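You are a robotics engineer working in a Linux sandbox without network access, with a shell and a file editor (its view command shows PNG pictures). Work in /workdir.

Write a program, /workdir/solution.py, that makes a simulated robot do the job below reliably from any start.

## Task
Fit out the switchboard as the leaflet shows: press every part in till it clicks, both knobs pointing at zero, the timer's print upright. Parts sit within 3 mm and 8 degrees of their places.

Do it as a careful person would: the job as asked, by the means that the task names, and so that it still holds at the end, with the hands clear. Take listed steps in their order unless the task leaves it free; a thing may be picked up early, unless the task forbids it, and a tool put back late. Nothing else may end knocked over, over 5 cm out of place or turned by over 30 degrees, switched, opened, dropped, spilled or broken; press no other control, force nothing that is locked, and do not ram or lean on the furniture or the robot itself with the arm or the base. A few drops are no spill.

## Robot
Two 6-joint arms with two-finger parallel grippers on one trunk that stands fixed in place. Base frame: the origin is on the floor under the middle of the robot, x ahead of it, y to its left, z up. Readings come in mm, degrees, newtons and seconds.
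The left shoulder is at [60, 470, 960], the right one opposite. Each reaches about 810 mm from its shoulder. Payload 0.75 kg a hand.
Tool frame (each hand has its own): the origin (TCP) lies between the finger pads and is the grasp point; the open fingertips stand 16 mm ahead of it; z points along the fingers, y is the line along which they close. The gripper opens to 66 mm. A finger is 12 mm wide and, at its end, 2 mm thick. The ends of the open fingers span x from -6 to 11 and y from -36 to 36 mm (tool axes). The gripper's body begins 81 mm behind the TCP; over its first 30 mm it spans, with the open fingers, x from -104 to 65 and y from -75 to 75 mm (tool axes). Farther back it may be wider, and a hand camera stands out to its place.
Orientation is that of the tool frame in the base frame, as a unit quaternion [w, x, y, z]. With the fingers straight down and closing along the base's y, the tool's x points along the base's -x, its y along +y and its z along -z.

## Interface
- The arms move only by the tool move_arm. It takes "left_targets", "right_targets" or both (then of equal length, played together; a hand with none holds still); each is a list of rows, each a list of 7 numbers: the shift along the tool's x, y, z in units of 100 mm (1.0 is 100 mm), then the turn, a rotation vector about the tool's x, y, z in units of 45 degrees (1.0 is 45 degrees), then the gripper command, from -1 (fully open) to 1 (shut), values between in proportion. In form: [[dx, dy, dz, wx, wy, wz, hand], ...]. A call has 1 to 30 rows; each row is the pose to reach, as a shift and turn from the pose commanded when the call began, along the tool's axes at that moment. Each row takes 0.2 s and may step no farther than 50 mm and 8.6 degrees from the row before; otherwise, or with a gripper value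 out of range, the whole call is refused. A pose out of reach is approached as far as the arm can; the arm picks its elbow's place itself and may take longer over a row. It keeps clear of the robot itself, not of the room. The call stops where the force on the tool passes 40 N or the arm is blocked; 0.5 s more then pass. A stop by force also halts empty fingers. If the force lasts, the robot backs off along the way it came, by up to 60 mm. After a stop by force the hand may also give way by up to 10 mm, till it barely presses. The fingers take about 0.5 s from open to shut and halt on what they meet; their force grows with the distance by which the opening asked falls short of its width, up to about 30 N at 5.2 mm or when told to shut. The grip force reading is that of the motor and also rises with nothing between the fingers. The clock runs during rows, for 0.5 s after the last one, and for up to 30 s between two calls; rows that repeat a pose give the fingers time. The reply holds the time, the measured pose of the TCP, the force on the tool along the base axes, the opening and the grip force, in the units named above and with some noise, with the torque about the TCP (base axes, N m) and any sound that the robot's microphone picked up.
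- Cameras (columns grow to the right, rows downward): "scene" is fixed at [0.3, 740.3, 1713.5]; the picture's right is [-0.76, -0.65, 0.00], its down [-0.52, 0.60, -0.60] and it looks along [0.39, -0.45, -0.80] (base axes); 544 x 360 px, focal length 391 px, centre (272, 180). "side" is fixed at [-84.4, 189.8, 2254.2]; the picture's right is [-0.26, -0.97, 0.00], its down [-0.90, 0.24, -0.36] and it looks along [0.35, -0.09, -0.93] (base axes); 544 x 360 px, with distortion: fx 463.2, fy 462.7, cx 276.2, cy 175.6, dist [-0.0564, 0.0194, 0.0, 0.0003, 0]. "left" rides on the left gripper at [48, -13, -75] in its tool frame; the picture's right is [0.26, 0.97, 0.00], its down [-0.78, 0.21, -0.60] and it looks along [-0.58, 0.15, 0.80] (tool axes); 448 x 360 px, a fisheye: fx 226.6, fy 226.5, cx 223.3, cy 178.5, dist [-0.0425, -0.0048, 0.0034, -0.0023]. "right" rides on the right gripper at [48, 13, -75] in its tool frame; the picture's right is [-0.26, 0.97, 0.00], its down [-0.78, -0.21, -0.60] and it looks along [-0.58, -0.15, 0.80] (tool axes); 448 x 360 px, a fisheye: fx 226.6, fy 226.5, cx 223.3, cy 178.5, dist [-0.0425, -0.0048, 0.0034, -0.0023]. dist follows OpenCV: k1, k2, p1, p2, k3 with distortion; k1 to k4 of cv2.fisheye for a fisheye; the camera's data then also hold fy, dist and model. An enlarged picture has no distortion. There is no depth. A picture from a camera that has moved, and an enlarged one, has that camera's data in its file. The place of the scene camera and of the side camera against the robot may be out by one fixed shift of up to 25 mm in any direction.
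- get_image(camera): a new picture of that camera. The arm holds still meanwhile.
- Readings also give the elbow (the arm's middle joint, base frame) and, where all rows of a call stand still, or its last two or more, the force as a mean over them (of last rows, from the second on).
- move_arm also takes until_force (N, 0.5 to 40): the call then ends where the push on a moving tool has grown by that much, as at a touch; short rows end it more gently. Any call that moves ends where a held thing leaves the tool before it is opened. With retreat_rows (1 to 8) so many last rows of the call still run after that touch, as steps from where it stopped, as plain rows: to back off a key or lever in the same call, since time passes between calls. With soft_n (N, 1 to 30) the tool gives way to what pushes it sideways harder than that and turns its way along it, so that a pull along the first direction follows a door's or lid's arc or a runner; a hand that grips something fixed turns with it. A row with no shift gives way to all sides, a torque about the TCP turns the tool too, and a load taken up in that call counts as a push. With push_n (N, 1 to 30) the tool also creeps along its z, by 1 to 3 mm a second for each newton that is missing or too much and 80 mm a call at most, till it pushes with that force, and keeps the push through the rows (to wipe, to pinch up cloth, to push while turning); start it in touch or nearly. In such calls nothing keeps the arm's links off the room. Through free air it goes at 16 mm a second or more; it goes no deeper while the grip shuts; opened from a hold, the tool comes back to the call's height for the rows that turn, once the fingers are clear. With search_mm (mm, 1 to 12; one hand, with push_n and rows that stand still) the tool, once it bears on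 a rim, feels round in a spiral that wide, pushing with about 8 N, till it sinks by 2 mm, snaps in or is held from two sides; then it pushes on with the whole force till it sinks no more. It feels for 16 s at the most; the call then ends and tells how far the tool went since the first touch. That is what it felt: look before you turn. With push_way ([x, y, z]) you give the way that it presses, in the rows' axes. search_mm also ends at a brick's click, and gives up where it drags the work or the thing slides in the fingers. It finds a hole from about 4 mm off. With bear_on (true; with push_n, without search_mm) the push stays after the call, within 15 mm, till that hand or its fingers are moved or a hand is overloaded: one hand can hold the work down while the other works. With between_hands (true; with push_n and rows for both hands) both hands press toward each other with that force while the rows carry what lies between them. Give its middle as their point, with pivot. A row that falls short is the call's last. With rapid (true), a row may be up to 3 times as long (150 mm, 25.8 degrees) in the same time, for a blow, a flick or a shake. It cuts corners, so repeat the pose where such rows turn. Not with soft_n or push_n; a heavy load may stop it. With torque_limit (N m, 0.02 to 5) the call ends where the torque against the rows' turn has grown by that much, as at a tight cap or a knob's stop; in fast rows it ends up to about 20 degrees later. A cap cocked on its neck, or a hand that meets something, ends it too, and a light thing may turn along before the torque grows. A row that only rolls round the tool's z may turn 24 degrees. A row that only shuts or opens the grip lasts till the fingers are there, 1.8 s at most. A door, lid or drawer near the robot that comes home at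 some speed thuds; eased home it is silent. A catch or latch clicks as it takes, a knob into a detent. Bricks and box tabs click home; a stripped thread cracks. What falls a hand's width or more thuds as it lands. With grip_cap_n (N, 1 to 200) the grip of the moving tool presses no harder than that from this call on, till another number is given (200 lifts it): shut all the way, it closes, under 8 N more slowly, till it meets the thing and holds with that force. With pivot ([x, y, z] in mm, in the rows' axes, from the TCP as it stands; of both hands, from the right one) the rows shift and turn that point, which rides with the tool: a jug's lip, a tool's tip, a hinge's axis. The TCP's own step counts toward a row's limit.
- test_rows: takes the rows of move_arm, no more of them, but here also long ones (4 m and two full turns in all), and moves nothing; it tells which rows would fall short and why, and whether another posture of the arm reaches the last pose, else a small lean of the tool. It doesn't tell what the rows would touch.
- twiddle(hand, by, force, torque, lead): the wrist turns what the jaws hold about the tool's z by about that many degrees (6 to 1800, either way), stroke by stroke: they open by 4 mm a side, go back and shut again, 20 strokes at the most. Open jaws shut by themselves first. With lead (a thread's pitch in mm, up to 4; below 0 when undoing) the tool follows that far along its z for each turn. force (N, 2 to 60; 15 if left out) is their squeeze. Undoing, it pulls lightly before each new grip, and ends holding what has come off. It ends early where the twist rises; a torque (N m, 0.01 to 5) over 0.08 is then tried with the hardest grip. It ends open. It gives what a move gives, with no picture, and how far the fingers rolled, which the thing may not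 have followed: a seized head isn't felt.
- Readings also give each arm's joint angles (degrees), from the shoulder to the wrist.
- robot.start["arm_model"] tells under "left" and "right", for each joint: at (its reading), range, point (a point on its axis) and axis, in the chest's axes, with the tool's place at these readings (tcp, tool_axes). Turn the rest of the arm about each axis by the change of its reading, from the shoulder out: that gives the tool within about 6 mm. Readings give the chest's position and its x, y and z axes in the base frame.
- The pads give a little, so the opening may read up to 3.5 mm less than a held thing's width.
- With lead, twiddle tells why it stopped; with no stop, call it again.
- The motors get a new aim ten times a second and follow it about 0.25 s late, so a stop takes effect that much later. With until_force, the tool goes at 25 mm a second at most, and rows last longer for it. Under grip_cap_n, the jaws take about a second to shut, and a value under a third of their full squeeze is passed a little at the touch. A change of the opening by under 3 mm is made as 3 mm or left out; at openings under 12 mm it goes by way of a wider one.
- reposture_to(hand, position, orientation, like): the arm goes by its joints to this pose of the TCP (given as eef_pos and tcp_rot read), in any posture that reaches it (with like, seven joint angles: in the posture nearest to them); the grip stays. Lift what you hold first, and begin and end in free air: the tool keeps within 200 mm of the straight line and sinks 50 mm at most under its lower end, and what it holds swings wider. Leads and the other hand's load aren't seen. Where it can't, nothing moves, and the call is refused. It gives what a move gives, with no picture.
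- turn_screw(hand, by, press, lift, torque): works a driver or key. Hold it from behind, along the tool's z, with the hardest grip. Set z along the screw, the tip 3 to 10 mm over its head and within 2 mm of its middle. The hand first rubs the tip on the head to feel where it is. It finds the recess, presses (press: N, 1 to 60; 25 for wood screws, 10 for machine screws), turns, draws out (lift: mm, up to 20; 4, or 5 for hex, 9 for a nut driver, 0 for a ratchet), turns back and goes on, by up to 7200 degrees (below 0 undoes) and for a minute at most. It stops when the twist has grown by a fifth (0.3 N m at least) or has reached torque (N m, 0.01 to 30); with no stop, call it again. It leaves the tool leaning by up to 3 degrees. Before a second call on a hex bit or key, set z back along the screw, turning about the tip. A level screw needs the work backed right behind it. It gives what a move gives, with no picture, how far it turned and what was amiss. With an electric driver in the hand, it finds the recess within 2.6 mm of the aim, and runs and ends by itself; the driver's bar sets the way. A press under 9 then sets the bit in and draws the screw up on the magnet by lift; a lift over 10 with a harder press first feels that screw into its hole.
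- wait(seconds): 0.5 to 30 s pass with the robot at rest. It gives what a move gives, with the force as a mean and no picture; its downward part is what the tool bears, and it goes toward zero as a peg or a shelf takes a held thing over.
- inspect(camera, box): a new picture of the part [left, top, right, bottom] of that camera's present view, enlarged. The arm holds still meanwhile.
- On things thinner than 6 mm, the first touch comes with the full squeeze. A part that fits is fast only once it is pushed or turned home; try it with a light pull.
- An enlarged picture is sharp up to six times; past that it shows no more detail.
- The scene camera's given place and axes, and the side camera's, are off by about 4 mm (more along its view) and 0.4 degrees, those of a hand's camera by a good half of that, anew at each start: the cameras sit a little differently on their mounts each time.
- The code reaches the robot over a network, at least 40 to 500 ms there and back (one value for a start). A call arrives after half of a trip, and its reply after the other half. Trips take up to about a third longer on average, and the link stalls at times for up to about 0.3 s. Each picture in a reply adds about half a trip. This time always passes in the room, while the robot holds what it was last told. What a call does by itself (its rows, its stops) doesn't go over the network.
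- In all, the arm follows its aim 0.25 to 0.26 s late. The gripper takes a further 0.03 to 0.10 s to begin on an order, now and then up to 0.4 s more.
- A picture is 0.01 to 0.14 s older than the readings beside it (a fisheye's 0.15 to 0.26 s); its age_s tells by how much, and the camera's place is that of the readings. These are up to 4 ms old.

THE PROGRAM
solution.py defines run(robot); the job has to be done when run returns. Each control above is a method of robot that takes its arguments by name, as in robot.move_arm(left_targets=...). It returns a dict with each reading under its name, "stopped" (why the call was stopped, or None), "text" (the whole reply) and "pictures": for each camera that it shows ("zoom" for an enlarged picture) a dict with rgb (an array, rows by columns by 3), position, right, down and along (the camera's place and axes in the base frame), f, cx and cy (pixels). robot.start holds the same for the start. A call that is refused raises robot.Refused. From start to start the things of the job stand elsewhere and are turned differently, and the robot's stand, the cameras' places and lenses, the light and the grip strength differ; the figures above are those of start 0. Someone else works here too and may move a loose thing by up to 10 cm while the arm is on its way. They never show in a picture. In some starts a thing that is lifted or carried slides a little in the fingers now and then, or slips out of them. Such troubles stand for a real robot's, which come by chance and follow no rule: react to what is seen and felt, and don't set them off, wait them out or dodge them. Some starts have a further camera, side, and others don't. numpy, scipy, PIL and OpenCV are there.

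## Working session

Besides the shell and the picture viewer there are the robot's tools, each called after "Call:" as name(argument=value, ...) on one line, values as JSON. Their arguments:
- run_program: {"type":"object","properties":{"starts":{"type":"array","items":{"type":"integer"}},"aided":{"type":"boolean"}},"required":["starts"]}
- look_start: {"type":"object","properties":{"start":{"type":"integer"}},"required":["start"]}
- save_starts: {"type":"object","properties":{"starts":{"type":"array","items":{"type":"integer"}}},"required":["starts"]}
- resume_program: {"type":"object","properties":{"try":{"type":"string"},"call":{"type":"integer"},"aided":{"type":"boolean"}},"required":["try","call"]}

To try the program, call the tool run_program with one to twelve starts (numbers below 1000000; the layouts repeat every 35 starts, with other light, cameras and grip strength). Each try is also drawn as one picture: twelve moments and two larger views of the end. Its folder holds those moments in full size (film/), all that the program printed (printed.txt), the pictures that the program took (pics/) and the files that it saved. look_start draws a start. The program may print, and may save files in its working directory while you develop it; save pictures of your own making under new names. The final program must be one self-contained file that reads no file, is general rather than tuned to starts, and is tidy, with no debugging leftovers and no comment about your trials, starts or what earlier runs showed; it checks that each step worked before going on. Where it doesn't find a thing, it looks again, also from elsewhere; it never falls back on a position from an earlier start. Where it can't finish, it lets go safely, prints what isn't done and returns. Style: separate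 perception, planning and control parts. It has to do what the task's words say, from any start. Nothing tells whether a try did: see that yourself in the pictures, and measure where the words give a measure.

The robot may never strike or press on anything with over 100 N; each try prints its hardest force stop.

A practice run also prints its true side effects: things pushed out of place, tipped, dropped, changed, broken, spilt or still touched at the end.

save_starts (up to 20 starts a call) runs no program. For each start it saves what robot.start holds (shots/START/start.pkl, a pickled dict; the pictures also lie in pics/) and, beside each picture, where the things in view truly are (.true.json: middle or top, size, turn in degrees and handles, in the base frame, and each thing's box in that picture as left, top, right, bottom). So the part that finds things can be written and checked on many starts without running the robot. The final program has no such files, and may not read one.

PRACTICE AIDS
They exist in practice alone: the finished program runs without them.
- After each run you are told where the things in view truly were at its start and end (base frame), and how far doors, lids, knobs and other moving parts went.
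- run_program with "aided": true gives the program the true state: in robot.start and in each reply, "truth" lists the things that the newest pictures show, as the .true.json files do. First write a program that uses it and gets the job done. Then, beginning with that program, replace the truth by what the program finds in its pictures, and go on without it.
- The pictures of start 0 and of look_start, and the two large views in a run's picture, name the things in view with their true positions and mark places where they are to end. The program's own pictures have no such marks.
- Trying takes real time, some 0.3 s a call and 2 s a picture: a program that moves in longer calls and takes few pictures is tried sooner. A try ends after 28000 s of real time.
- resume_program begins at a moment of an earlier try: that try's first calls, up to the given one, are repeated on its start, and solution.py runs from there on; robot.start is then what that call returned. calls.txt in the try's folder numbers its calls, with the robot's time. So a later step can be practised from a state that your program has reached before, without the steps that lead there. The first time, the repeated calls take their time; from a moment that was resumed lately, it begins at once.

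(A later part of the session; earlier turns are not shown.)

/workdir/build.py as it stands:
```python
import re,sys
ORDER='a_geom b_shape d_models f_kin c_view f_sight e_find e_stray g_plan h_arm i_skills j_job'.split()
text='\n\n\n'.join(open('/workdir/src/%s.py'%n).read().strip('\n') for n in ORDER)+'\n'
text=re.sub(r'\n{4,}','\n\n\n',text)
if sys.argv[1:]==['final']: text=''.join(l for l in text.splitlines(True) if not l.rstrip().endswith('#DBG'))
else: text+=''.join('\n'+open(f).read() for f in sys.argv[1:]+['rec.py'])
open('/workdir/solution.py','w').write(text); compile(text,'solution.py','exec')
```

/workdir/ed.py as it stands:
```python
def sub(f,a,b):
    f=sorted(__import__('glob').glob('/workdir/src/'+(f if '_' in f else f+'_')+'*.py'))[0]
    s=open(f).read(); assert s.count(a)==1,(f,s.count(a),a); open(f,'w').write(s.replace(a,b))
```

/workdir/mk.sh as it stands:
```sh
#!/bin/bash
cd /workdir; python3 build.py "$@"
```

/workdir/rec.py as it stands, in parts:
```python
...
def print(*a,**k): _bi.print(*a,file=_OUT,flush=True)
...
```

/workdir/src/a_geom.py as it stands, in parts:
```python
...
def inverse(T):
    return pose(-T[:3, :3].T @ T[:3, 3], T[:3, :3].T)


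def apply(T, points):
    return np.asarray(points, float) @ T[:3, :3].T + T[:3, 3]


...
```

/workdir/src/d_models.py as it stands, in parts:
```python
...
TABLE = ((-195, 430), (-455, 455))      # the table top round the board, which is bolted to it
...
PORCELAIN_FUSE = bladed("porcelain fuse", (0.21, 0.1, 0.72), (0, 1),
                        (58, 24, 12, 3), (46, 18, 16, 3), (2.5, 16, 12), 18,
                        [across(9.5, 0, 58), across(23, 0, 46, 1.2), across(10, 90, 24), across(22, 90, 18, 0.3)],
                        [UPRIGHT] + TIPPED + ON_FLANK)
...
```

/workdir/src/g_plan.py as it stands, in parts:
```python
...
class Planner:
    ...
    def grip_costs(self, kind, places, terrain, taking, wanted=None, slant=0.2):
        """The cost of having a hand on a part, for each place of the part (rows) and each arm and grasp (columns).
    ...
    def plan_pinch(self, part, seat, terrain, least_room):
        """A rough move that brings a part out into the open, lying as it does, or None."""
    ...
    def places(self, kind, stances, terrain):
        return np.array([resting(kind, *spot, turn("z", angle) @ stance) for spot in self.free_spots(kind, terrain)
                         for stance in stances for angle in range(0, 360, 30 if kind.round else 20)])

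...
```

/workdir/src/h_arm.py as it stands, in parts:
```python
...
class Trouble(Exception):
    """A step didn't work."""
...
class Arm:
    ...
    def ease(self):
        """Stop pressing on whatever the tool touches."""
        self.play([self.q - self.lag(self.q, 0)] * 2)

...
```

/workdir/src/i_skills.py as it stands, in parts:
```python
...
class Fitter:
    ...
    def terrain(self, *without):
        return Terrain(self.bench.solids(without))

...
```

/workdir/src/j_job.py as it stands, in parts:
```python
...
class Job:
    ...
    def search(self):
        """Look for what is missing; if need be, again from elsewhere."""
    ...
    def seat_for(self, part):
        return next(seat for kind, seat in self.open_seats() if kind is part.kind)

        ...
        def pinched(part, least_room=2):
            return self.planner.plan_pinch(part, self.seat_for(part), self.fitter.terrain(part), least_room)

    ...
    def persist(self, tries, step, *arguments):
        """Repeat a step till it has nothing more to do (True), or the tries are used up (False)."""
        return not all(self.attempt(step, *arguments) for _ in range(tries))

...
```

```bash
cd /workdir && cat src/d_models.py | sed -n 1,215p
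```

```text
# ======================================================================================
# The things of the job.  The board's frame lies in the middle of its face, x away from
# the robot.  A part's frame lies where it bears on its seat, with the board's axes.
# ======================================================================================

TABLE_HEIGHT = 740.0
TABLE = ((-195, 430), (-455, 455))      # the table top round the board, which is bolted to it
DECK = ((-200, 200), (-900, 900), (0, 845))     # the robot's own, with some room to spare
BOARD_SIZE = (220, 340, 40)
SOCKET_HEIGHT = 13.7
# y, length, width, distance of the slots from the middle, slot's size
SOCKETS = ((135, 66, 30, 18, (3.9, 17.2)), (75, 66, 30, 18, (3.9, 17.2)), (15, 52, 26, 13, (3.9, 13.2)),
           (-40, 38, 28, 9, (3.5, 18)), (-90, 38, 28, 9, (3.5, 18)))
SOCKET_ROW, POST_ROW = 55, -50
LAMPS, SHAFTS, RING = (135, 87, 39), (-12, -68), (-45, -125)


def board_shape():
    length, width, height = BOARD_SIZE
    boxes = [((0, 0, -height / 2 - 0.3), (length, width, height), 3)]
    patches = [((0, 0, 0), (length - 12, width - 12), -1)]
    cylinders, dots = [(*RING, 20.9, 0, SOCKET_HEIGHT, 0.5)], []
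    for y, length, width, apart, slot in SOCKETS:
        boxes.append(((SOCKET_ROW, y, SOCKET_HEIGHT / 2), (length, width, SOCKET_HEIGHT), 0.3))
        patches += [((SOCKET_ROW + side * apart, y, SOCKET_HEIGHT), slot, 1) for side in (-1, 1)]
    for y in LAMPS:
        cylinders += [(POST_ROW, y, 13, 0, 2.8, 1.2), (POST_ROW, y, 8, 2.8, 14, 3)]
    for y in SHAFTS:
        cylinders += [(POST_ROW, y, 6.9, 0, 2.7, 1.2), (POST_ROW, y, 2.9, 2.7, 14, 1.5)]
        dots += [((POST_ROW + 19.05 * np.cos(a), y + 19.05 * np.sin(a), 0), 1.0, 1)
                 for a in np.radians(np.arange(45, 360, 45))]
    return Shape(boxes, cylinders, patches, dots, spacing=2.5)


BOARD = board_shape()
BOARD_BLOCK = Shape([((0, 0, -BOARD_SIZE[2] / 2), BOARD_SIZE, 0.1)])
LUGS = Shape([((0, 0, 4 - BOARD_SIZE[2]), (24, BOARD_SIZE[1] + 44, 8), 0.1)])


LEAFLET_SIZE, LEAFLET_LEAN = (420, 297), 27.0
# The leaflet's frame lies in the middle of its bottom edge, z up its face
LEAFLET = Shape([((0, 0, LEAFLET_SIZE[1] / 2), (2, *LEAFLET_SIZE), 0.1)])


def leaflet_solids(leaflet, wider=0.0):
    """The leaflet and the prop behind it, in strips."""
    width, height = LEAFLET_SIZE
    top = apply(leaflet, [0, 0, height])
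    strips = [apply(leaflet, [(0, side * (width / 2 + wider), z) for side in (-1, 1) for z in (low, low + 11)])
              for low in range(0, height, 11)]
    return strips + [np.r_[strips[-1], strips[-1] + 2 * (top - leaflet[:3, 3]) * [1, 1, 0]]]


UPRIGHT, UPSIDE_DOWN = np.eye(4), turn("x", 180)
ON_FLANK = [turn("x", -90), turn("x", 90)]
TIPPED = [turn("x", -100.6), turn("x", 100.6)]      # a fuse on its flank, its top sunk to the table
ON_END = [turn("z", 90) @ turn("y", 90), turn("z", 90) @ turn("y", -90)]


class Kind:
    """A sort of part.

    tint: its colour against the table's (see Tints); body: which of its solids have that colour;
    plug: how far it travels from the mouth of its seat till it is home; period: the turn about its
    axis after which it looks the same, 0 for any; holds: where the fingers may take it, each as a
    pose with y along their closing, the width there and how poor a hold it is; stances: how it may
    be put down; nudge: the push that it bears on one edge without turning in the fingers.
    entry: how far a nudge takes it at the least, once it has found its seat.
    """

    def __init__(self, name, shape, tint, body, plug, period, holds, stances, nudge=9):
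        self.name, self.shape, self.tint, self.body = name, shape, tint, body
        self.plug, self.period, self.nudge = plug, period, nudge
        self.entry = 5.0 if plug > 8 else 2.3
        self.holds, self.stances = holds, stances
        self.round = not shape.boxes
        self.bottom, self.top = shape.corners[:, 2].min(), shape.corners[:, 2].max()
        self.middle = np.array([0, 0, (self.bottom + self.top) / 2])
        self.radius = np.linalg.norm(shape.corners - self.middle, axis=1).max()
        self.girth = np.median(np.ptp(np.concatenate([shape.solids[i] for i in body]), axis=0))


def across(height, direction, width, cost=0.0):
    return shift(0, 0, height) @ turn("z", direction - 90), width, cost


def endwise(x, bottom, top):
    return shift(x, 0, (bottom + top) / 2) @ turn("x", 90), top - bottom, 1 + abs(x) / 10


def all_round(height, width, top):
    return [across(height, direction, width) for direction in range(0, 180, 15)] + [endwise(0, 0, top)]


def bladed(name, tint, coloured, base, body, blade, apart, holds, stances):
    """A part with a base, a body on it and two blades under it; base and body end in their rounding."""
    boxes = [((0, 0, base[2] / 2), base[:3], base[3]), ((0, 0, base[2] + body[2] / 2), body[:3], body[3])]
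    boxes += [((side * apart, 0, -blade[2] / 2), blade, 0.1) for side in (-1, 1)]
    top = base[2] + body[2]
    holds = holds + [endwise(0, 0, top)] + [endwise(side * apart, -blade[2], top) for side in (-1, 1)]
    return Kind(name, Shape(boxes, spacing=1.5), tint, coloured, blade[2], 180, holds, stances)


def lens(colour, tint):
    shape = Shape(cylinders=[(0, 0, 11.5, 0, 19.2, 6.6)], spacing=1.5)
    return Kind(colour + " lens", shape, tint, (0,), 10, 0, all_round(10.5, 23, 19.2), [UPRIGHT, ON_FLANK[0]], 5)


PORCELAIN_FUSE = bladed("porcelain fuse", (0.21, 0.1, 0.72), (0, 1),
                        (58, 24, 12, 3), (46, 18, 16, 3), (2.5, 16, 12), 18,
                        [across(9.5, 0, 58), across(23, 0, 46, 1.2), across(10, 90, 24), across(22, 90, 18, 0.3)],
                        [UPRIGHT] + TIPPED + ON_FLANK)
SMALL_FUSE = bladed("small fuse", (0.63, -0.11, -0.5), (0, 1), (44, 20, 12, 3), (32, 14, 16, 3), (2.5, 12, 12), 13,
                    [across(9.5, 0, 44), across(23, 0, 32, 1.2), across(10, 90, 20), across(22, 90, 14, 0.3)],
                    [UPRIGHT] + TIPPED + ON_FLANK)
RELAY = bladed("relay", (0.66, -0.69, 0.08), (1,), (30, 23, 4.3, 0.6), (29, 22, 31.7, 2), (2, 17, 8), 9,
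               [across(15, 0, 29), across(25, 0, 29, 0.7), across(15, 90, 22), across(25, 90, 22, 0.2)],
               [UPRIGHT] + ON_FLANK + ON_END)
TIMER_CASE, TIMER_PLUG = ((0, 0, 22.5), (45, 44.5, 45), 2.7), (0, 0, 11.6, -10.5, 0, 0.1)
TIMER = Kind("timer", Shape([TIMER_CASE], [TIMER_PLUG], spacing=1.5), (0.15, 0.15, 0.35), (0,), 10.5, 360,
             [across(22, 0, 45), across(22, 90, 45), endwise(0, -10.5, 45)], [UPRIGHT] + ON_FLANK + ON_END)
CUBE = Shape([TIMER_CASE])
CUBE_TURNS = [pose(TIMER_CASE[0], axes) @ inverse(pose(TIMER_CASE[0]))
              for axes in Rotation.create_group("O").as_matrix()]
PLUG_AND_DIAL = Shape(cylinders=[TIMER_PLUG], discs=[((4.2, 0, 45.2), 12.7, 1)], spacing=1.0)
RED_LENS = lens("red", (1.3, -0.06, -0.3))
YELLOW_LENS = lens("yellow", (0.4, -1.3, 0.05))
GREEN_LENS = lens("green", (-0.73, -0.54, -0.3))
POINTER = [((6.05, 0, 19.9), (10, 2.4), -1)]
POINTER_SHAPE = Shape(patches=POINTER, spacing=0.7)
KNOB = Kind("knob", Shape(cylinders=[(0, 0, 13.4, 0, 12, 1.2), (0, 0, 12.55, 1, 19.5, 0.2)],
                          patches=POINTER, spacing=1.5), (0.17, 0.11, -0.75), (0, 1), 11, 360,
            all_round(11, 27.5, 19.5), [UPRIGHT, ON_FLANK[0]])

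# What the leaflet asks for, in its order: each seat's kind of part and its pose on the board
SEATS = [(kind, shift(SOCKET_ROW, socket[0], SOCKET_HEIGHT))
         for kind, socket in zip((PORCELAIN_FUSE, PORCELAIN_FUSE, SMALL_FUSE, RELAY, RELAY), SOCKETS)]
SEATS += [(TIMER, shift(*RING, SOCKET_HEIGHT))]
SEATS += [(kind, shift(POST_ROW, y, 5)) for kind, y in zip((RED_LENS, YELLOW_LENS, GREEN_LENS), LAMPS)]
SEATS += [(KNOB, shift(POST_ROW, y, 3)) for y in SHAFTS]
KINDS = list(dict.fromkeys(kind for kind, _ in SEATS))


def resting(kind, x, y, attitude):
    """The pose of a part that rests in some attitude with its middle over (x, y)."""
    return grounded(kind, shift(x, y, 0) @ attitude @ pose(-kind.middle))


def grounded(kind, T):
    """A part's pose, raised or lowered till the part rests on the table."""
    return shift(0, 0, TABLE_HEIGHT - apply(T, kind.shape.corners)[:, 2].min()) @ T


class Part:
    """One part: its pose, and whether it has to be put down and looked at anew before it is fitted.

    Once it is plugged in: its seat, and whether it is known to be home.
    """

    def __init__(self, kind, at, doubtful=False):
        self.kind, self.at, self.doubtful = kind, at, doubtful
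        self.seat, self.home = None, False

    @property
    def middle(self):
        return apply(self.at, self.kind.middle)

    @property
    def on_table(self):
        return apply(self.at, self.kind.shape.corners)[:, 2].min() < TABLE_HEIGHT + 10

    def solids(self):
        return [apply(self.at, solid) for solid in self.kind.shape.solids]


class Bench:
    """What is known of the things on the table."""

    def __init__(self, calibration):
        self.calibration, self.leaflet, self.parts = calibration, None, []

    @property
    def board(self):
        return self.calibration.board()

    def fixtures(self):
        """The robot's deck, the board, the wall, and the leaflet or all the room that it might take."""
        board = self.board
        wall = list(itertools.product((TABLE[0][1] - 10, 900), (-900, 900), (0, 900)))
        if self.leaflet is None:
            leaflet = leaflet_solids(board @ shift(130, 0, -BOARD_SIZE[2]) @ turn("y", LEAFLET_LEAN), 140)
        else:
            leaflet = leaflet_solids(self.leaflet)
        deck = np.array(list(itertools.product(*DECK)), float)
        return [apply(board, solid) for solid in BOARD.solids + LUGS.solids + [wall]] + leaflet + [deck]

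    def hides(self, eye, points, grow=0.0):
        """Which of the points lie behind the board or the leaflet, seen from eye."""
        screens = [(BOARD_BLOCK, self.board)] + [(LEAFLET, self.leaflet)] * (self.leaflet is not None)
        return np.any([shape.hides(apply(inverse(T), eye), apply(inverse(T), points), grow) for shape, T in screens], 0)

    def solids(self, without=()):
        return self.fixtures() + [solid for part in self.parts if part not in without for solid in part.solids()]

    def has_room_for(self, part):
        """Whether the core of a part is clear of all that is known."""
        return self.distance(np.concatenate([(solid + solid.mean(0)) / 2 for solid in part.solids()])).min() > 0

    def distance(self, points, without=None):
        """How far each point is from the table and from what stands on it."""
        things = [(BOARD, self.board), (LUGS, self.board)] + [(LEAFLET, self.leaflet)] * (self.leaflet is not None)
        things += [(part.kind.shape, part.at) for part in self.parts if part is not without
                   and np.linalg.norm(points - part.middle, axis=-1).min() < 60]
        return np.min([shape.distance(apply(inverse(T), points)) for shape, T in things]
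                      + [points[..., 2] - TABLE_HEIGHT + 3], axis=0)
```

```bash
cd /workdir && python3 - <<'E'
import glob,re,numpy as np
rows=[]
for f in sorted(glob.glob('runs/02[6-9]_*/out.txt')+glob.glob('runs/03[0-4]_*/out.txt')):
    L=open(f).read().split('\n')
    idx=[i for i,l in enumerate(L) if '== ' in l]
    for a,b in zip(idx,idx[1:]+[len(L)]):
        l=L[a]
        if 'rough' in l:
            c=float(re.search(r'cost (-?[\d.]+)',l).group(1))
            tr=[L[k+1][:60] if 'Recovering' in L[k+1] else L[k][:70] for k in range(a,b) if 'TROUBLE' in L[k]]
            rows.append((c,'drag' in l,f[5:-8],l[l.index('=='):][:40],tr))
for r in sorted(rows,key=lambda r:(r[1],r[0])): print(r)
E
```

```text
(1.4, False, '032_start19', '== yellow lens left stops 1 rough  doubt', [])
(1.6, False, '034_start118', '== red lens right stops 1 rough   cost 1', [])
(1.7, False, '032_start13', '== red lens right stops 1 rough   cost 1', [])
(1.8, False, '032_start19', '== knob right stops 1 rough   cost 1.8 w', [])
(2.0, False, '032_start13', '== knob right stops 1 rough  doubtful co', [])
(2.1, False, '029_start62', '== red lens left stops 1 rough  doubtful', [])
(2.1, False, '029_start62', '== red lens left stops 1 rough  doubtful', [])
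(2.1, False, '029_start62', '== red lens left stops 1 rough  doubtful', [])
(2.3, False, '030_start70', '== red lens left stops 1 rough  doubtful', ["  TROUBLE the fingers didn't shut on the part c477"])
(2.3, False, '030_start70', '== red lens left stops 1 rough  doubtful', ["  TROUBLE the fingers didn't shut on the part c492"])
(2.3, False, '034_start113', '== yellow lens right stops 1 rough   cos', [])
(2.4, False, '030_start70', '== red lens left stops 1 rough  doubtful', ["  TROUBLE the fingers didn't shut on the part c507"])
(2.4, False, '030_start70', '== red lens left stops 1 rough  doubtful', ["  TROUBLE the fingers didn't shut on the part c522"])
(2.4, False, '030_start78', '== yellow lens right stops 1 rough   cos', [])
(2.5, False, '030_start70', '== red lens left stops 1 rough  doubtful', ["  TROUBLE the fingers didn't shut on the part c536"])
(2.6, False, '030_start70', '== red lens left stops 1 rough  doubtful', ['  TROUBLE stopped in row 6 (left hand): the force on the tool passed i'])
(2.7, False, '030_start78', '== yellow lens right stops 1 rough   cos', ["  TROUBLE the fingers didn't shut on the part c103"])
(3.3, False, '030_start70', '== red lens left stops 1 rough  doubtful', ["  TROUBLE the fingers didn't shut on the part c570"])
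(3.3, False, '030_start70', '== red lens left stops 1 rough  doubtful', ["  TROUBLE the fingers didn't shut on the part c588"])
(3.3, False, '032_start19', '== timer right stops 1 rough  doubtful c', [])
(3.6, False, '032_start15', '== relay right stops 1 rough  doubtful c', [])
(3.7, False, '030_start75', '== green lens left stops 1 rough  doubtf', [])
(3.8, False, '032_start23', '== knob left stops 1 rough   cost 3.8 wi', [])
(4.1, False, '026_start27', '== relay right stops 1 rough  cost 4.1 w', [])
(4.2, False, '033_start69', '== porcelain fuse left stops 1 rough   c', [])
(4.3, False, '029_start62', '== relay right stops 1 rough   cost 4.3 ', [])
(4.4, False, '030_start70', '== red lens left stops 1 rough  doubtful', ["  TROUBLE the fingers didn't shut on the part c606"])
(4.5, False, '032_start19', '== porcelain fuse left stops 1 rough   c', [])
(4.6, False, '032_start13', '== timer right stops 1 rough  doubtful c', [])
(4.6, False, '032_start22', '== relay right stops 1 rough   cost 4.6 ', [])
(5.0, False, '032_start1', '== relay left stops 1 rough   cost 5.0 w', [])
(5.1, False, '029_start53', '== porcelain fuse left stops 1 rough   c', [])
(5.6, False, '030_start70', '== red lens left stops 1 rough  doubtful', ["  TROUBLE the fingers didn't shut on the part c622"])
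(5.6, False, '030_start70', '== red lens left stops 1 rough  doubtful', ["  TROUBLE the fingers didn't shut on the part c794"])
(5.7, False, '030_start70', '== red lens left stops 1 rough  doubtful', ["  TROUBLE the fingers didn't shut on the part c807"])
(5.7, False, '030_start70', '== red lens left stops 1 rough  doubtful', ["  TROUBLE the fingers didn't shut on the part c821"])
(6.0, False, '030_start70', '== red lens left stops 1 rough  doubtful', ["  TROUBLE the fingers didn't shut on the part c837"])
(6.1, False, '030_start70', '== red lens left stops 1 rough  doubtful', ["  TROUBLE the fingers didn't shut on the part c849"])
(6.1, False, '032_start23', '== knob left stops 1 rough  doubtful cos', [])
(6.2, False, '030_start70', '== red lens left stops 1 rough  doubtful', ["  TROUBLE the fingers didn't shut on the part c862"])
(6.4, False, '030_start70', '== red lens left stops 1 rough  doubtful', ["  TROUBLE the fingers didn't shut on the part c874"])
(6.4, False, '033_start61', '== relay right stops 1 rough   cost 6.4 ', [])
(6.6, False, '030_start80', '== small fuse left stops 1 rough   cost ', [])
(6.9, False, '029_start56', '== green lens left stops 1 rough   cost ', ["  TROUBLE the hand doesn't get to the part c99"])
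(6.9, False, '030_start70', '== red lens right stops 1 rough  doubtfu', ["  TROUBLE the fingers didn't shut on the part c892"])
(6.9, False, '032_start13', '== small fuse right stops 1 rough   cost', [])
(7.4, False, '030_start70', '== red lens right stops 1 rough  doubtfu', ["  TROUBLE the fingers didn't shut on the part c908"])
(7.5, False, '030_start70', '== red lens right stops 1 rough  doubtfu', ["  TROUBLE the fingers didn't shut on the part c920"])
(7.6, False, '029_start55', '== relay left stops 1 rough   cost 7.6 w', [])
(7.7, False, '026_start26', '== relay right stops 1 rough  cost 7.7 w', [])
(7.8, False, '029_start67', '== relay left stops 1 rough   cost 7.8 w', [])
(8.2, False, '029_start56', '== green lens left stops 1 rough   cost ', [])
(8.2, False, '030_start70', '== red lens left stops 1 rough  doubtful', ["  TROUBLE the fingers didn't shut on the part c934"])
(8.3, False, '032_start15', '== porcelain fuse right stops 1 rough  d', [])
(8.8, False, '030_start70', '== red lens left stops 1 rough  doubtful', ["  TROUBLE the fingers didn't shut on the part c946"])
(8.9, False, '026_start32', '== relay left stops 1 rough  cost 8.9 wi', ["  TROUBLE the fingers didn't shut on the part c92"])
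(8.9, False, '032_start1', '== porcelain fuse right stops 1 rough   ', [])
(9.2, False, '029_start42', '== yellow lens left stops 1 rough   cost', [])
(9.9, False, '026_start32', '== relay left stops 1 rough  cost 9.9 wi', ["  TROUBLE the fingers didn't shut on the part c110"])
(10.1, False, '026_start32', '== relay right stops 1 rough  cost 10.1 ', [])
(10.1, False, '032_start1', '== relay right stops 1 rough  doubtful c', [])
(10.4, False, '034_start112', '== yellow lens left stops 1 rough   cost', [])
(10.9, False, '034_start120', '== porcelain fuse left stops 1 rough   c', [])
(11.2, False, '032_start15', '== porcelain fuse left stops 1 rough   c', [])
(12.4, False, '032_start23', '== relay right stops 1 rough   cost 12.4', [])
(16.0, False, '034_start112', '== yellow lens left stops 1 rough   cost', ["Recovering from: the hand doesn't get to the part"])
(16.4, False, '034_start112', '== yellow lens left stops 1 rough   cost', ["Recovering from: the hand doesn't get to the part"])
(17.6, False, '034_start112', '== yellow lens left stops 1 rough   cost', ["Recovering from: the hand doesn't get to the part"])
(19.3, False, '034_start112', '== yellow lens left stops 1 rough   cost', ["Recovering from: the hand doesn't get to the part"])
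(20.0, False, '034_start112', '== yellow lens left stops 1 rough   cost', ["Recovering from: the hand doesn't get to the part"])
(-3.5, True, '028_start21', '== porcelain fuse left stops 1 rough dra', [])
(-3.3, True, '028_start8', '== red lens left stops 1 rough drag  cos', [])
(-2.9, True, '028_start20', '== small fuse left stops 1 rough drag  c', ["  TROUBLE the part isn't where it was c84"])
(-2.6, True, '028_start8', '== porcelain fuse left stops 1 rough dra', [])
(-1.5, True, '028_start20', '== relay right stops 1 rough drag  cost ', [])
(-1.4, True, '028_start21', '== knob right stops 1 rough drag  cost -', [])
(-1.3, True, '028_start20', '== knob right stops 1 rough drag  cost -', [])
(-1.3, True, '028_start20', '== porcelain fuse left stops 1 rough dra', [])
(-1.3, True, '028_start8', '== relay right stops 1 rough drag  cost ', [])
(-1.1, True, '028_start21', '== knob right stops 1 rough drag  cost -', [])
(-1.1, True, '028_start8', '== relay right stops 1 rough drag  cost ', [])
(-0.8, True, '034_start112', '== yellow lens left stops 1 rough drag  ', [])
(-0.7, True, '028_start20', '== knob right stops 1 rough drag  cost -', [])
(-0.6, True, '028_start21', '== yellow lens left stops 1 rough drag  ', [])
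(0.4, True, '028_start8', '== yellow lens right stops 1 rough drag ', [])
(2.2, True, '028_start20', '== relay right stops 1 rough drag  cost ', [])
(2.8, True, '028_start21', '== green lens left stops 1 rough drag  c', [])
(3.1, True, '030_start78', '== yellow lens right stops 1 rough drag ', [])
(3.2, True, '029_start55', '== relay left stops 1 rough drag  cost 3', [])
(5.1, True, '034_start112', '== yellow lens left stops 1 rough drag  ', [])
```

```bash
cd /workdir && cat ed.py && python3 - <<'E'
from ed import sub
sub('j', '''        def pinched(part, least_room=2):
            return self.planner.plan_pinch(part, self.seat_for(part), self.fitter.terrain(part), least_room)
''','''        def pinched(part, least_room=2, most_cost=14):
            move = self.planner.plan_pinch(part, self.seat_for(part), self.fitter.terrain(part), least_room)
            return move if move and move.cost < most_cost else None
''')
sub('j','functools.partial(pinched, least_room=-3))','functools.partial(pinched, least_room=-3, most_cost=np.inf))')
sub('j','self.persist(10, self.clear_ahead)','self.persist(14, self.clear_ahead)')
sub('i','''            raise Trouble("the hand doesn't get to the part")
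''','''            raise Trouble("the hand doesn't get to the part")
        if arm.force[2] > 12:       # the fingertips are on the table
            arm.ease()
''')
sub('g','''    def plan(self, part, seat, terrain, aside=False):''','''    def risks(self, kind, places):
        """The cost of leaving a part in each place (rows): it may roll or tip there, or be near the table's edge."""
        unsteady = (kind.round or kind is PORCELAIN_FUSE) * (abs(places[:, 2, 2:3]) < 0.05)
        spots = apply(inverse(self.bench.board), places[:, :3, 3])
        margin = np.minimum(spots[:, :1] - TABLE[0][0], TABLE[1][1] - abs(spots[:, 1:2]))
        return unsteady + np.interp(margin, (40, 110), (0.8, 0))

    def plan(self, part, seat, terrain, aside=False):''')
sub('g','''            unsteady = 1.0 * (kind.round or kind is PORCELAIN_FUSE) * (abs(places[:, 2, 2:3]) < 0.05)
            costs = self.grip_costs(kind, places, terrain, True, np.isfinite(take) | np.isfinite(onward)) + unsteady
''','''            risks = self.risks(kind, places) / 2
            costs = self.grip_costs(kind, places, terrain, True, np.isfinite(take) | np.isfinite(onward)) + risks
''')
E
grep -n "unsteady" src/g_plan.py
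```

```text
def sub(f,a,b):
    f=sorted(__import__('glob').glob('/workdir/src/'+(f if '_' in f else f+'_')+'*.py'))[0]
    s=open(f).read(); assert s.count(a)==1,(f,s.count(a),a); open(f,'w').write(s.replace(a,b))
225:        unsteady = (kind.round or kind is PORCELAIN_FUSE) * (abs(places[:, 2, 2:3]) < 0.05)
228:        return unsteady + np.interp(margin, (40, 110), (0.8, 0))
252:                    costs = self.grip_costs(kind, places, terrain, True) + unsteady
```

```bash
cd /workdir && python3 - <<'E'
from ed import sub
sub('g','risks = self.risks(kind, places) / 2','risks = self.risks(kind, places)')
sub('g','terrain, True) + unsteady','terrain, True) + risks')
sub('g','(40, 110), (0.8, 0))','(40, 110), (0.5, 0))')
sub('g','''        takes = self.grip_costs(part.kind, places, terrain, True)
''','''        takes = self.grip_costs(part.kind, places, terrain, True) + 2 * self.risks(part.kind, places)
''')
sub('j','most_cost=14','most_cost=15')
E
sed -n 220,262p src/g_plan.py; ./mk.sh && python3 -c "import solution" && cat src/e_find.py | sed -n 150,355p
```

```text
                free &= np.linalg.norm(spots - chosen[-1], axis=1) > 50
        return chosen

    def risks(self, kind, places):
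        """The cost of leaving a part in each place (rows): it may roll or tip there, or be near the table's edge."""
        unsteady = (kind.round or kind is PORCELAIN_FUSE) * (abs(places[:, 2, 2:3]) < 0.05)
        spots = apply(inverse(self.bench.board), places[:, :3, 3])
        margin = np.minimum(spots[:, :1] - TABLE[0][0], TABLE[1][1] - abs(spots[:, 1:2]))
        return unsteady + np.interp(margin, (40, 110), (0.5, 0))

    def plan(self, part, seat, terrain, aside=False):
        """The first move on a part's cheapest way to its seat, or None.  With aside it is put down at least once."""
        kind, grasps = part.kind, grasps_of(part.kind)
        take = self.take_costs(part, terrain)
        if not np.isfinite(take).any():
            return None
        onward, puts = self.seat_costs(kind, seat, terrain)

        def best_move(stops):
            column = np.argmin(take + onward)
            return Move(part, seat, SIDES[column // len(grasps)], grasps[column % len(grasps)], puts[column], stops,
                        take[column] + onward[column])

        moves = [] if aside else [best_move(0)]
        if aside or moves[0].cost > self.STOP_COST + 2:
            places = self.places(kind, kind.stances, terrain)
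            risks = self.risks(kind, places)
            costs = self.grip_costs(kind, places, terrain, True, np.isfinite(take) | np.isfinite(onward)) + risks
            for stops in (1, 2):
                if stops == 2:
                    if min(move.cost for move in moves) < 2 * self.STOP_COST + 4:
                        break
                    costs = self.grip_costs(kind, places, terrain, True) + risks
                    onward = (costs + (costs + direct).min(1)[:, None]).min(0) + self.STOP_COST
                direct = onward
                through = costs + (costs + onward).min(1)[:, None] + self.STOP_COST
                onward, puts = through.min(0), places[through.argmin(0)]
                moves.append(best_move(stops))
        move = min(moves, key=lambda move: move.cost)
        return move if np.isfinite(move.cost) else None

    def pinches(self, part, terrain, least_room):
        """(cost, side, grasp) for taking a part by its top, where there is no room for a proper hold."""


class Closeup:
    """The evidence for one kind of part in a picture, round a point."""

    def __init__(self, sight, bench, kind, point):
        self.sight, self.kind, self.point = sight, kind, point
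        self.reach = int(kind.radius * 1.25) + 2
        self.tints = tints = Tints(sight, bench, facing(sight[1], point), (self.reach + 25,) * 2, 1.0)
        self.own = tints.shows(kind)
        self.bare = np.clip(3 - tints.unlike((0, 0, -0.1)), 0, 1) * tints.valid * (1 - self.own)
        self.other = tints.valid - self.own - self.bare
        self.for_body = (self.own - self.bare - 0.3 * self.other).astype(np.float32)
        self.for_trim = (self.other - 0.5 * self.bare - 0.5 * self.own).astype(np.float32)

    def silhouette(self, T, size, corner=0):
        """Masks of the part's coloured body and of its other pieces."""
        image = np.zeros((size, size), np.uint8)
        solids = [(i, apply(T, solid)) for i, solid in enumerate(self.kind.shape.solids)]
        for i, solid in sorted(solids, key=lambda s: -np.linalg.norm(s[1].mean(0) - self.tints.eye)):
            cells = np.round((self.tints.cells(solid) - corner) * 16).astype(np.int32)
            cv2.fillConvexPoly(image, cv2.convexHull(cells[:, ::-1].copy()), 1 if i in self.kind.body else 2, shift=4)
        return (image == 1).astype(np.float32), (image == 2).astype(np.float32)

    def guesses(self, attitudes):
        """Resting poses in these attitudes, each slid to where its silhouette fits best, the best first."""
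        found = []
        for attitude in attitudes:
            T = resting(self.kind, 0, 0, attitude)
            height = apply(T, self.kind.middle)[2]
            start = self.tints.behind(self.tints.half[None], height)[0]
            body, trim = self.silhouette(shift(*start[:2], 0) @ T, 2 * self.reach + 1, 25)
            score = (cv2.matchTemplate(self.for_body, body, cv2.TM_CCORR)
                     + cv2.matchTemplate(self.for_trim, trim, cv2.TM_CCORR))
            _, best, _, (column, row) = cv2.minMaxLoc(score)
            middle = self.tints.behind(np.array([[row, column]]) + self.reach, height)[0]
            found.append((best, shift(*middle[:2], 0) @ T))
        return [T for _, T in sorted(found, key=lambda f: -f[0])]

    def overlap(self, T):
        """How well the silhouette and the colours in the picture agree, from 0 to 1."""
        body, trim = self.silhouette(T, len(self.own))
        inside = body + trim
        agreed = (body * (self.own + 0.6 * self.other) + trim * (self.other + 0.3 * (self.bare + self.own))).sum()
        spilt = ((cv2.dilate(inside, np.ones((21, 21))) - inside) * (self.own + self.other)).sum()
        return agreed / (max((inside * self.tints.valid).sum(), 0.6 * inside.sum()) + spilt)

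    def fit(self, guess):
        """The part's pose near a guess, and how well it fits, from 0 to 1."""
        level, pixel = abs(guess[2, :3]), self.sight[0].focal[0] / np.linalg.norm(self.point - self.tints.eye)
        slack = np.r_[4 - 2 * level, 0.7 + 6 * level]
        T = fit_shape([self.sight], self.kind.shape, guess, slack, (3 * pixel, 1.5 * pixel, 4))[0]
        T, support = fit_marked(self.sight, self.kind, T, slack)
        return T, np.sqrt(support * self.overlap(T))

    def locate(self):
        """The same with no guess: the part may rest in any way."""
        fits = [(T, quality * likely) for attitudes, likely in attitudes_of(self.kind)
                for T, quality in map(self.fit, self.guesses(attitudes)[:1 + len(attitudes) // 10])]
        return max(fits, key=lambda fit: fit[1])


@functools.lru_cache(None)
def attitudes_of(kind):
    """The ways in which a part of that kind can rest, by stance, each with a weight for how likely it is."""
    period = 10 if kind.round else 90 if kind is TIMER else 180
    stances = [(UPRIGHT, period, 1.0 if kind.round else 0.95), (UPSIDE_DOWN, period, 0.9),
               (ON_FLANK[0], 360, 0.9 if kind.round else 1.0)]
    stances += [(ON_END[0], 360, 0.95)] * (kind is RELAY) + [(TIPPED[0], 360, 0.98)] * kind.name.endswith("fuse")
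    return [([turn("z", yaw) @ stance for yaw in range(0, span, 10)], likely) for stance, span, likely in stances]


def settled_attitudes(kind, T):
    """The attitudes in which a part may have come to rest from a pose that is close to them."""
    attitude, up = pose(axes=T[:3, :3]), T[2, :3]
    return [attitude @ step_pose(np.r_[0, 0, 0, np.degrees(np.cross(stance[2, :3], up))])
            for stance in kind.stances if stance[2, :3] @ up > 0.96] or [attitude]


def read_pointer(sight, T):
    """The turn about its axis that brings a knob's pose in line with its pointer; None if that isn't seen."""
    view, camera, covered = sight
    if unit(apply(inverse(T), camera[:3, 3]) - (0, 0, KNOB.top))[2] < 0.33:
        return None
    line, contrasts = np.array([(x, 0, 19.9) for x in range(3, 11)]), {}
    for angle in range(-180, 180, 3):
        ends = [apply(inverse(camera) @ T @ turn("z", angle + half), line) for half in (0, 180)]
        light, dark = (view.sample(view.tone, view.pixels(end)[None]).mean() + 0.01 for end in ends)
        contrasts[angle] = np.log(light / dark) * all((view.shows(end) & ~covered(end)).mean() > 0.7 for end in ends)
    angle = max(contrasts, key=lambda angle: contrasts[angle] + 0.3 * (abs(angle) < 22))
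    if contrasts[angle] < 0.6:
        return None
    guess = T @ turn("z", angle)
    pointer = fit_shape([sight], POINTER_SHAPE, guess, (1.5, 1.5, 0.1, 0.1, 0.1, 12), (8, 5, 3, 3))[0]
    return angle + pose_step(inverse(guess) @ pointer)[5]


def read_timer(sight, T):
    """The turn of the timer's cube that explains its plug and dial best, the evidence for that turn,
    and its lead over the next best.  The pose is left as it is unless the picture is against it."""
    view, camera, covered = covered_by(sight, CUBE, T, -0.3)
    scores = []
    for cube_turn in CUBE_TURNS:
        match, score = EdgeMatch(view, PLUG_AND_DIAL, inverse(camera) @ T @ cube_turn, 5, covered), 0.0
        if match.count:
            near = (match.strength ** 2 * np.exp(-0.125 * match.offset ** 2)).max(1)
            score = (near - 0.4) @ np.where(match.kind == 1, 0.3, 1.0)
        scores.append(score)
    best = np.argmax(np.array(scores) + [8 * np.allclose(cube_turn, UPRIGHT) for cube_turn in CUBE_TURNS])
    return CUBE_TURNS[best], scores[best], scores[best] - np.delete(scores, best).max()


def marks_show(sight, kind, T):
    """Whether a sight leaves no doubt about how a part is turned."""
    if kind is KNOB:
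        return read_pointer(sight, T) is not None
    if kind is TIMER:
        mend, _, lead = read_timer(sight, T)
        return np.allclose(mend, UPRIGHT) and lead > 10
    return True


def fit_marked(sight, kind, T, slack):
    """The last step in fitting a part, which heeds its marks: the pose, and the share of outline found."""
    mend, trust = UPRIGHT, 1.0
    angle = read_pointer(sight, T) if kind is KNOB else None
    if angle is not None:
        mend, slack = turn("z", angle), np.r_[slack[:5], 0.05]
    if kind is TIMER:
        T = fit_shape([sight], CUBE, T, slack, (4, 3))[0]
        mend, evidence, _ = read_timer(sight, T)
        trust = np.interp(evidence, (-5, 3), (0.4, 1))
    T, support, _ = fit_shape([sight], kind.shape, T @ mend, (slack.reshape(2, 3) @ abs(mend[:3, :3])).ravel(), (4, 3))
    return T, support * trust


def edge_directions(colour):
    """For each pixel a vector, its angle twice that of the edge there and its length near 1 on a clear edge;
    and a mask of the crests of such edges."""
    tone = cv2.GaussianBlur(np.sqrt(colour + 0.01), (0, 0), 1.0) / 0.07
    field = ((cv2.Sobel(tone, -1, 1, 0) + 1j * cv2.Sobel(tone, -1, 0, 1)) ** 2).mean(2)
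    slope = 100 * np.sqrt(field)
    crests = cv2.Canny(slope.real.astype(np.int16), slope.imag.astype(np.int16), 110, 110, L2gradient=True)
    field /= abs(field) + 1
    return np.dstack([field.real, field.imag]).astype(np.float32), crests > 0


class Likeness:
    """How a part looks when the fingers have just shut on it, to tell later how it has slid between them.

    Sights and poses are given in the tool's frame.
    """

    def __init__(self, sight, kind, guess):
        view, camera, covered = sight
        closing = abs(guess[1, :3])
        self.hold, self.support, _ = fit_shape([sight], kind.shape, guess, np.r_[2 - closing, 1 + 0.3 * closing],
                                               (12, 8, 5, 3))
        field, crests = edge_directions(view.tone)
        rows, columns = np.nonzero(crests)
        rays = unit(np.c_[(np.c_[columns, rows] - view.centre) / view.focal, np.ones(len(rows))])
        into, points = inverse(self.hold) @ camera, np.zeros_like(rays)
        for _ in range(40):
            left = kind.shape.distance(apply(into, points)) - 0.5
            points += rays * np.clip(left, 0, 50)[:, None]
        on_part = np.flatnonzero((left < 0.1) & ~covered(points))
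        on_part = on_part[::len(on_part) // 600 + 1]
        self.points, self.marks = apply(camera, points[on_part]), field[rows, columns][on_part]
        self.support *= len(on_part) > 30

    def track(self, sight):
        """The part's pose in a later sight, and how alike the two then are, from 0 to 1."""
        view, camera, _ = sight
        field, centre = edge_directions(view.tone)[0], self.points.mean(0)
        ray = unit((centre - camera[:3, 3]) * [1, 0, 1])
        over = np.cross(ray, [0, 1, 0])

        def slide(step):
            return pose(centre + step[0] * over + step[1] * ray) @ turn("y", step[2]) @ pose(-centre)

        def scores(steps, blur, every):
            seen_at, marks = inverse(camera) @ np.array([slide(step) for step in steps]), self.marks[::every]
            points = self.points[::every] @ seen_at[:, :3, :3].transpose(0, 2, 1) + seen_at[:, None, :3, 3]
            pixels = view.pixels(points.reshape(-1, 3)).reshape(len(steps), -1, 2)
            return (view.sample(cv2.GaussianBlur(field, (0, 0), blur), pixels) * marks).sum((1, 2)) / (marks ** 2).sum()

        best = np.zeros(3)
        for spans, counts, blur, every in (((18, 12, 21), (61, 11, 15), 2.0, 3), ((0.8, 2, 3), (9, 9, 9), 0.5, 2)):
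            steps = best + list(itertools.product(*map(np.linspace, np.negative(spans), spans, counts)))
            best = steps[np.argmax(scores(steps, blur, every) - 0.004 * np.linalg.norm(steps * [1, 1, 2], axis=1))]
        unmoved, moved = scores([np.zeros(3), best], 0.5, 1)
        return (slide(best) @ self.hold, moved) if moved > unmoved + 0.03 else (self.hold, unmoved)


def fit_seated(sight, kind, goal):
    """The pose of a part that is more or less deep in its seat, and its share of outline found."""
    slack = np.array([0.8, 0.8, 3, 1.5, 1.5, 4])
    fits = [fit_shape([sight], kind.shape, goal @ shift(0, 0, z), slack, (14, 8, 5, 3)) for z in (0, 4, 8, 12)]
    return fit_marked(sight, kind, max(fits, key=lambda fit: fit[1])[0], np.ones(6))


def covered_by(sight, shape, T, grow=2.0, behind=False):
    """The sight, less what a shape in that pose hides; with behind, also less what has the shape behind it."""
    view, camera, covered = sight
    into, far = inverse(T) @ camera, 3 if behind else 1
    return view, camera, lambda points: covered(points) | shape.hides(into[:3, 3], apply(into, far * points), grow)
```

```bash
cd /workdir && python3 - <<'E'
import glob,re,numpy as np,collections
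rows=[]
for f in sorted(glob.glob('runs/029_*/out.txt')+glob.glob('runs/03[0-4]_*/out.txt')):
    for l in open(f):
        m=re.search(r'study (.*?) (left|right) \[.*?\] ([\d.]+) err \[(.*?)\] tilt (\d+)/(\d+)',l)
        if m:
            q=float(m.group(3)); e=np.array(m.group(4).split(),float); t=int(m.group(5)),int(m.group(6))
            rows.append((m.group(1),q,np.linalg.norm(e[:2]),abs(t[0]-t[1]),f[5:-8],t))
bins=[0.55,0.6,0.65,0.7,0.75,0.8,1.01]
for name,sel in (('round',lambda n:'lens' in n or 'knob' in n),('box',lambda n:not('lens' in n or 'knob' in n))):
    for a,b in zip(bins,bins[1:]):
        r=[x for x in rows if sel(x[0]) and a<=x[1]<b]
        bad=[x for x in r if x[3]>25 or x[2]>25]
        print(name,a,b,len(r),len(bad),[(x[0],x[4],x[5],round(x[2])) for x in bad][:6])
E
```

```text
round 0.55 0.6 6 1 [('red lens', '034_start118', (0, 90), 9)]
round 0.6 0.65 2 1 [('red lens', '034_start118', (0, 90), 9)]
round 0.65 0.7 20 0 []
round 0.7 0.75 62 0 []
round 0.75 0.8 69 0 []
round 0.8 1.01 202 3 [('green lens', '033_start63', (0, 0), 26), ('red lens', '033_start63', (0, 0), 29), ('red lens', '033_start63', (0, 0), 29)]
box 0.55 0.6 11 0 []
box 0.6 0.65 13 0 []
box 0.65 0.7 45 16 [('relay', '033_start63', (1, 91), 17), ('timer', '033_start63', (89, 90), 33), ('timer', '033_start63', (89, 90), 34), ('timer', '033_start63', (89, 90), 34), ('timer', '033_start63', (89, 90), 34), ('timer', '033_start63', (89, 90), 34)]
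box 0.7 0.75 105 9 [('timer', '033_start63', (89, 90), 34), ('timer', '033_start63', (89, 90), 34), ('timer', '033_start63', (89, 90), 34), ('timer', '033_start63', (89, 90), 34), ('timer', '033_start63', (89, 90), 34), ('timer', '033_start63', (89, 90), 33)]
box 0.75 0.8 184 0 []
box 0.8 1.01 238 0 []
```

```bash
cd /workdir && python3 - <<'E'
from ed import sub
sub('i','''                if not part.doubtful:
                    break
''','''                if not part.doubtful and (quality > 0.66 or len(eyes) > 1):
                    break
''')
E
./mk.sh && python3 -c "import solution" && cat chk.py
```

```text
import glob,sys,re
for d in sorted(glob.glob('/workdir/runs/%s_*'%sys.argv[1]),key=lambda d:int(d.split('start')[1])):
    t=open(d+'/out.txt').read().split('\n')
    sup=[l.split(']')[0].strip(' [') for l in t if l.startswith('    [0.')][:2]
    print(d.split('/')[-1],t[-2][:40],'minsup',min(' '.join(sup).split() or ['?']))
    for l in t:
        if re.search('TROUBLE|stray|Not done|Error|drag|pop',l): print('    ',l.replace('Recovering from: ','').replace('; the commanded pose is now the measured one','').strip()[:110])
```

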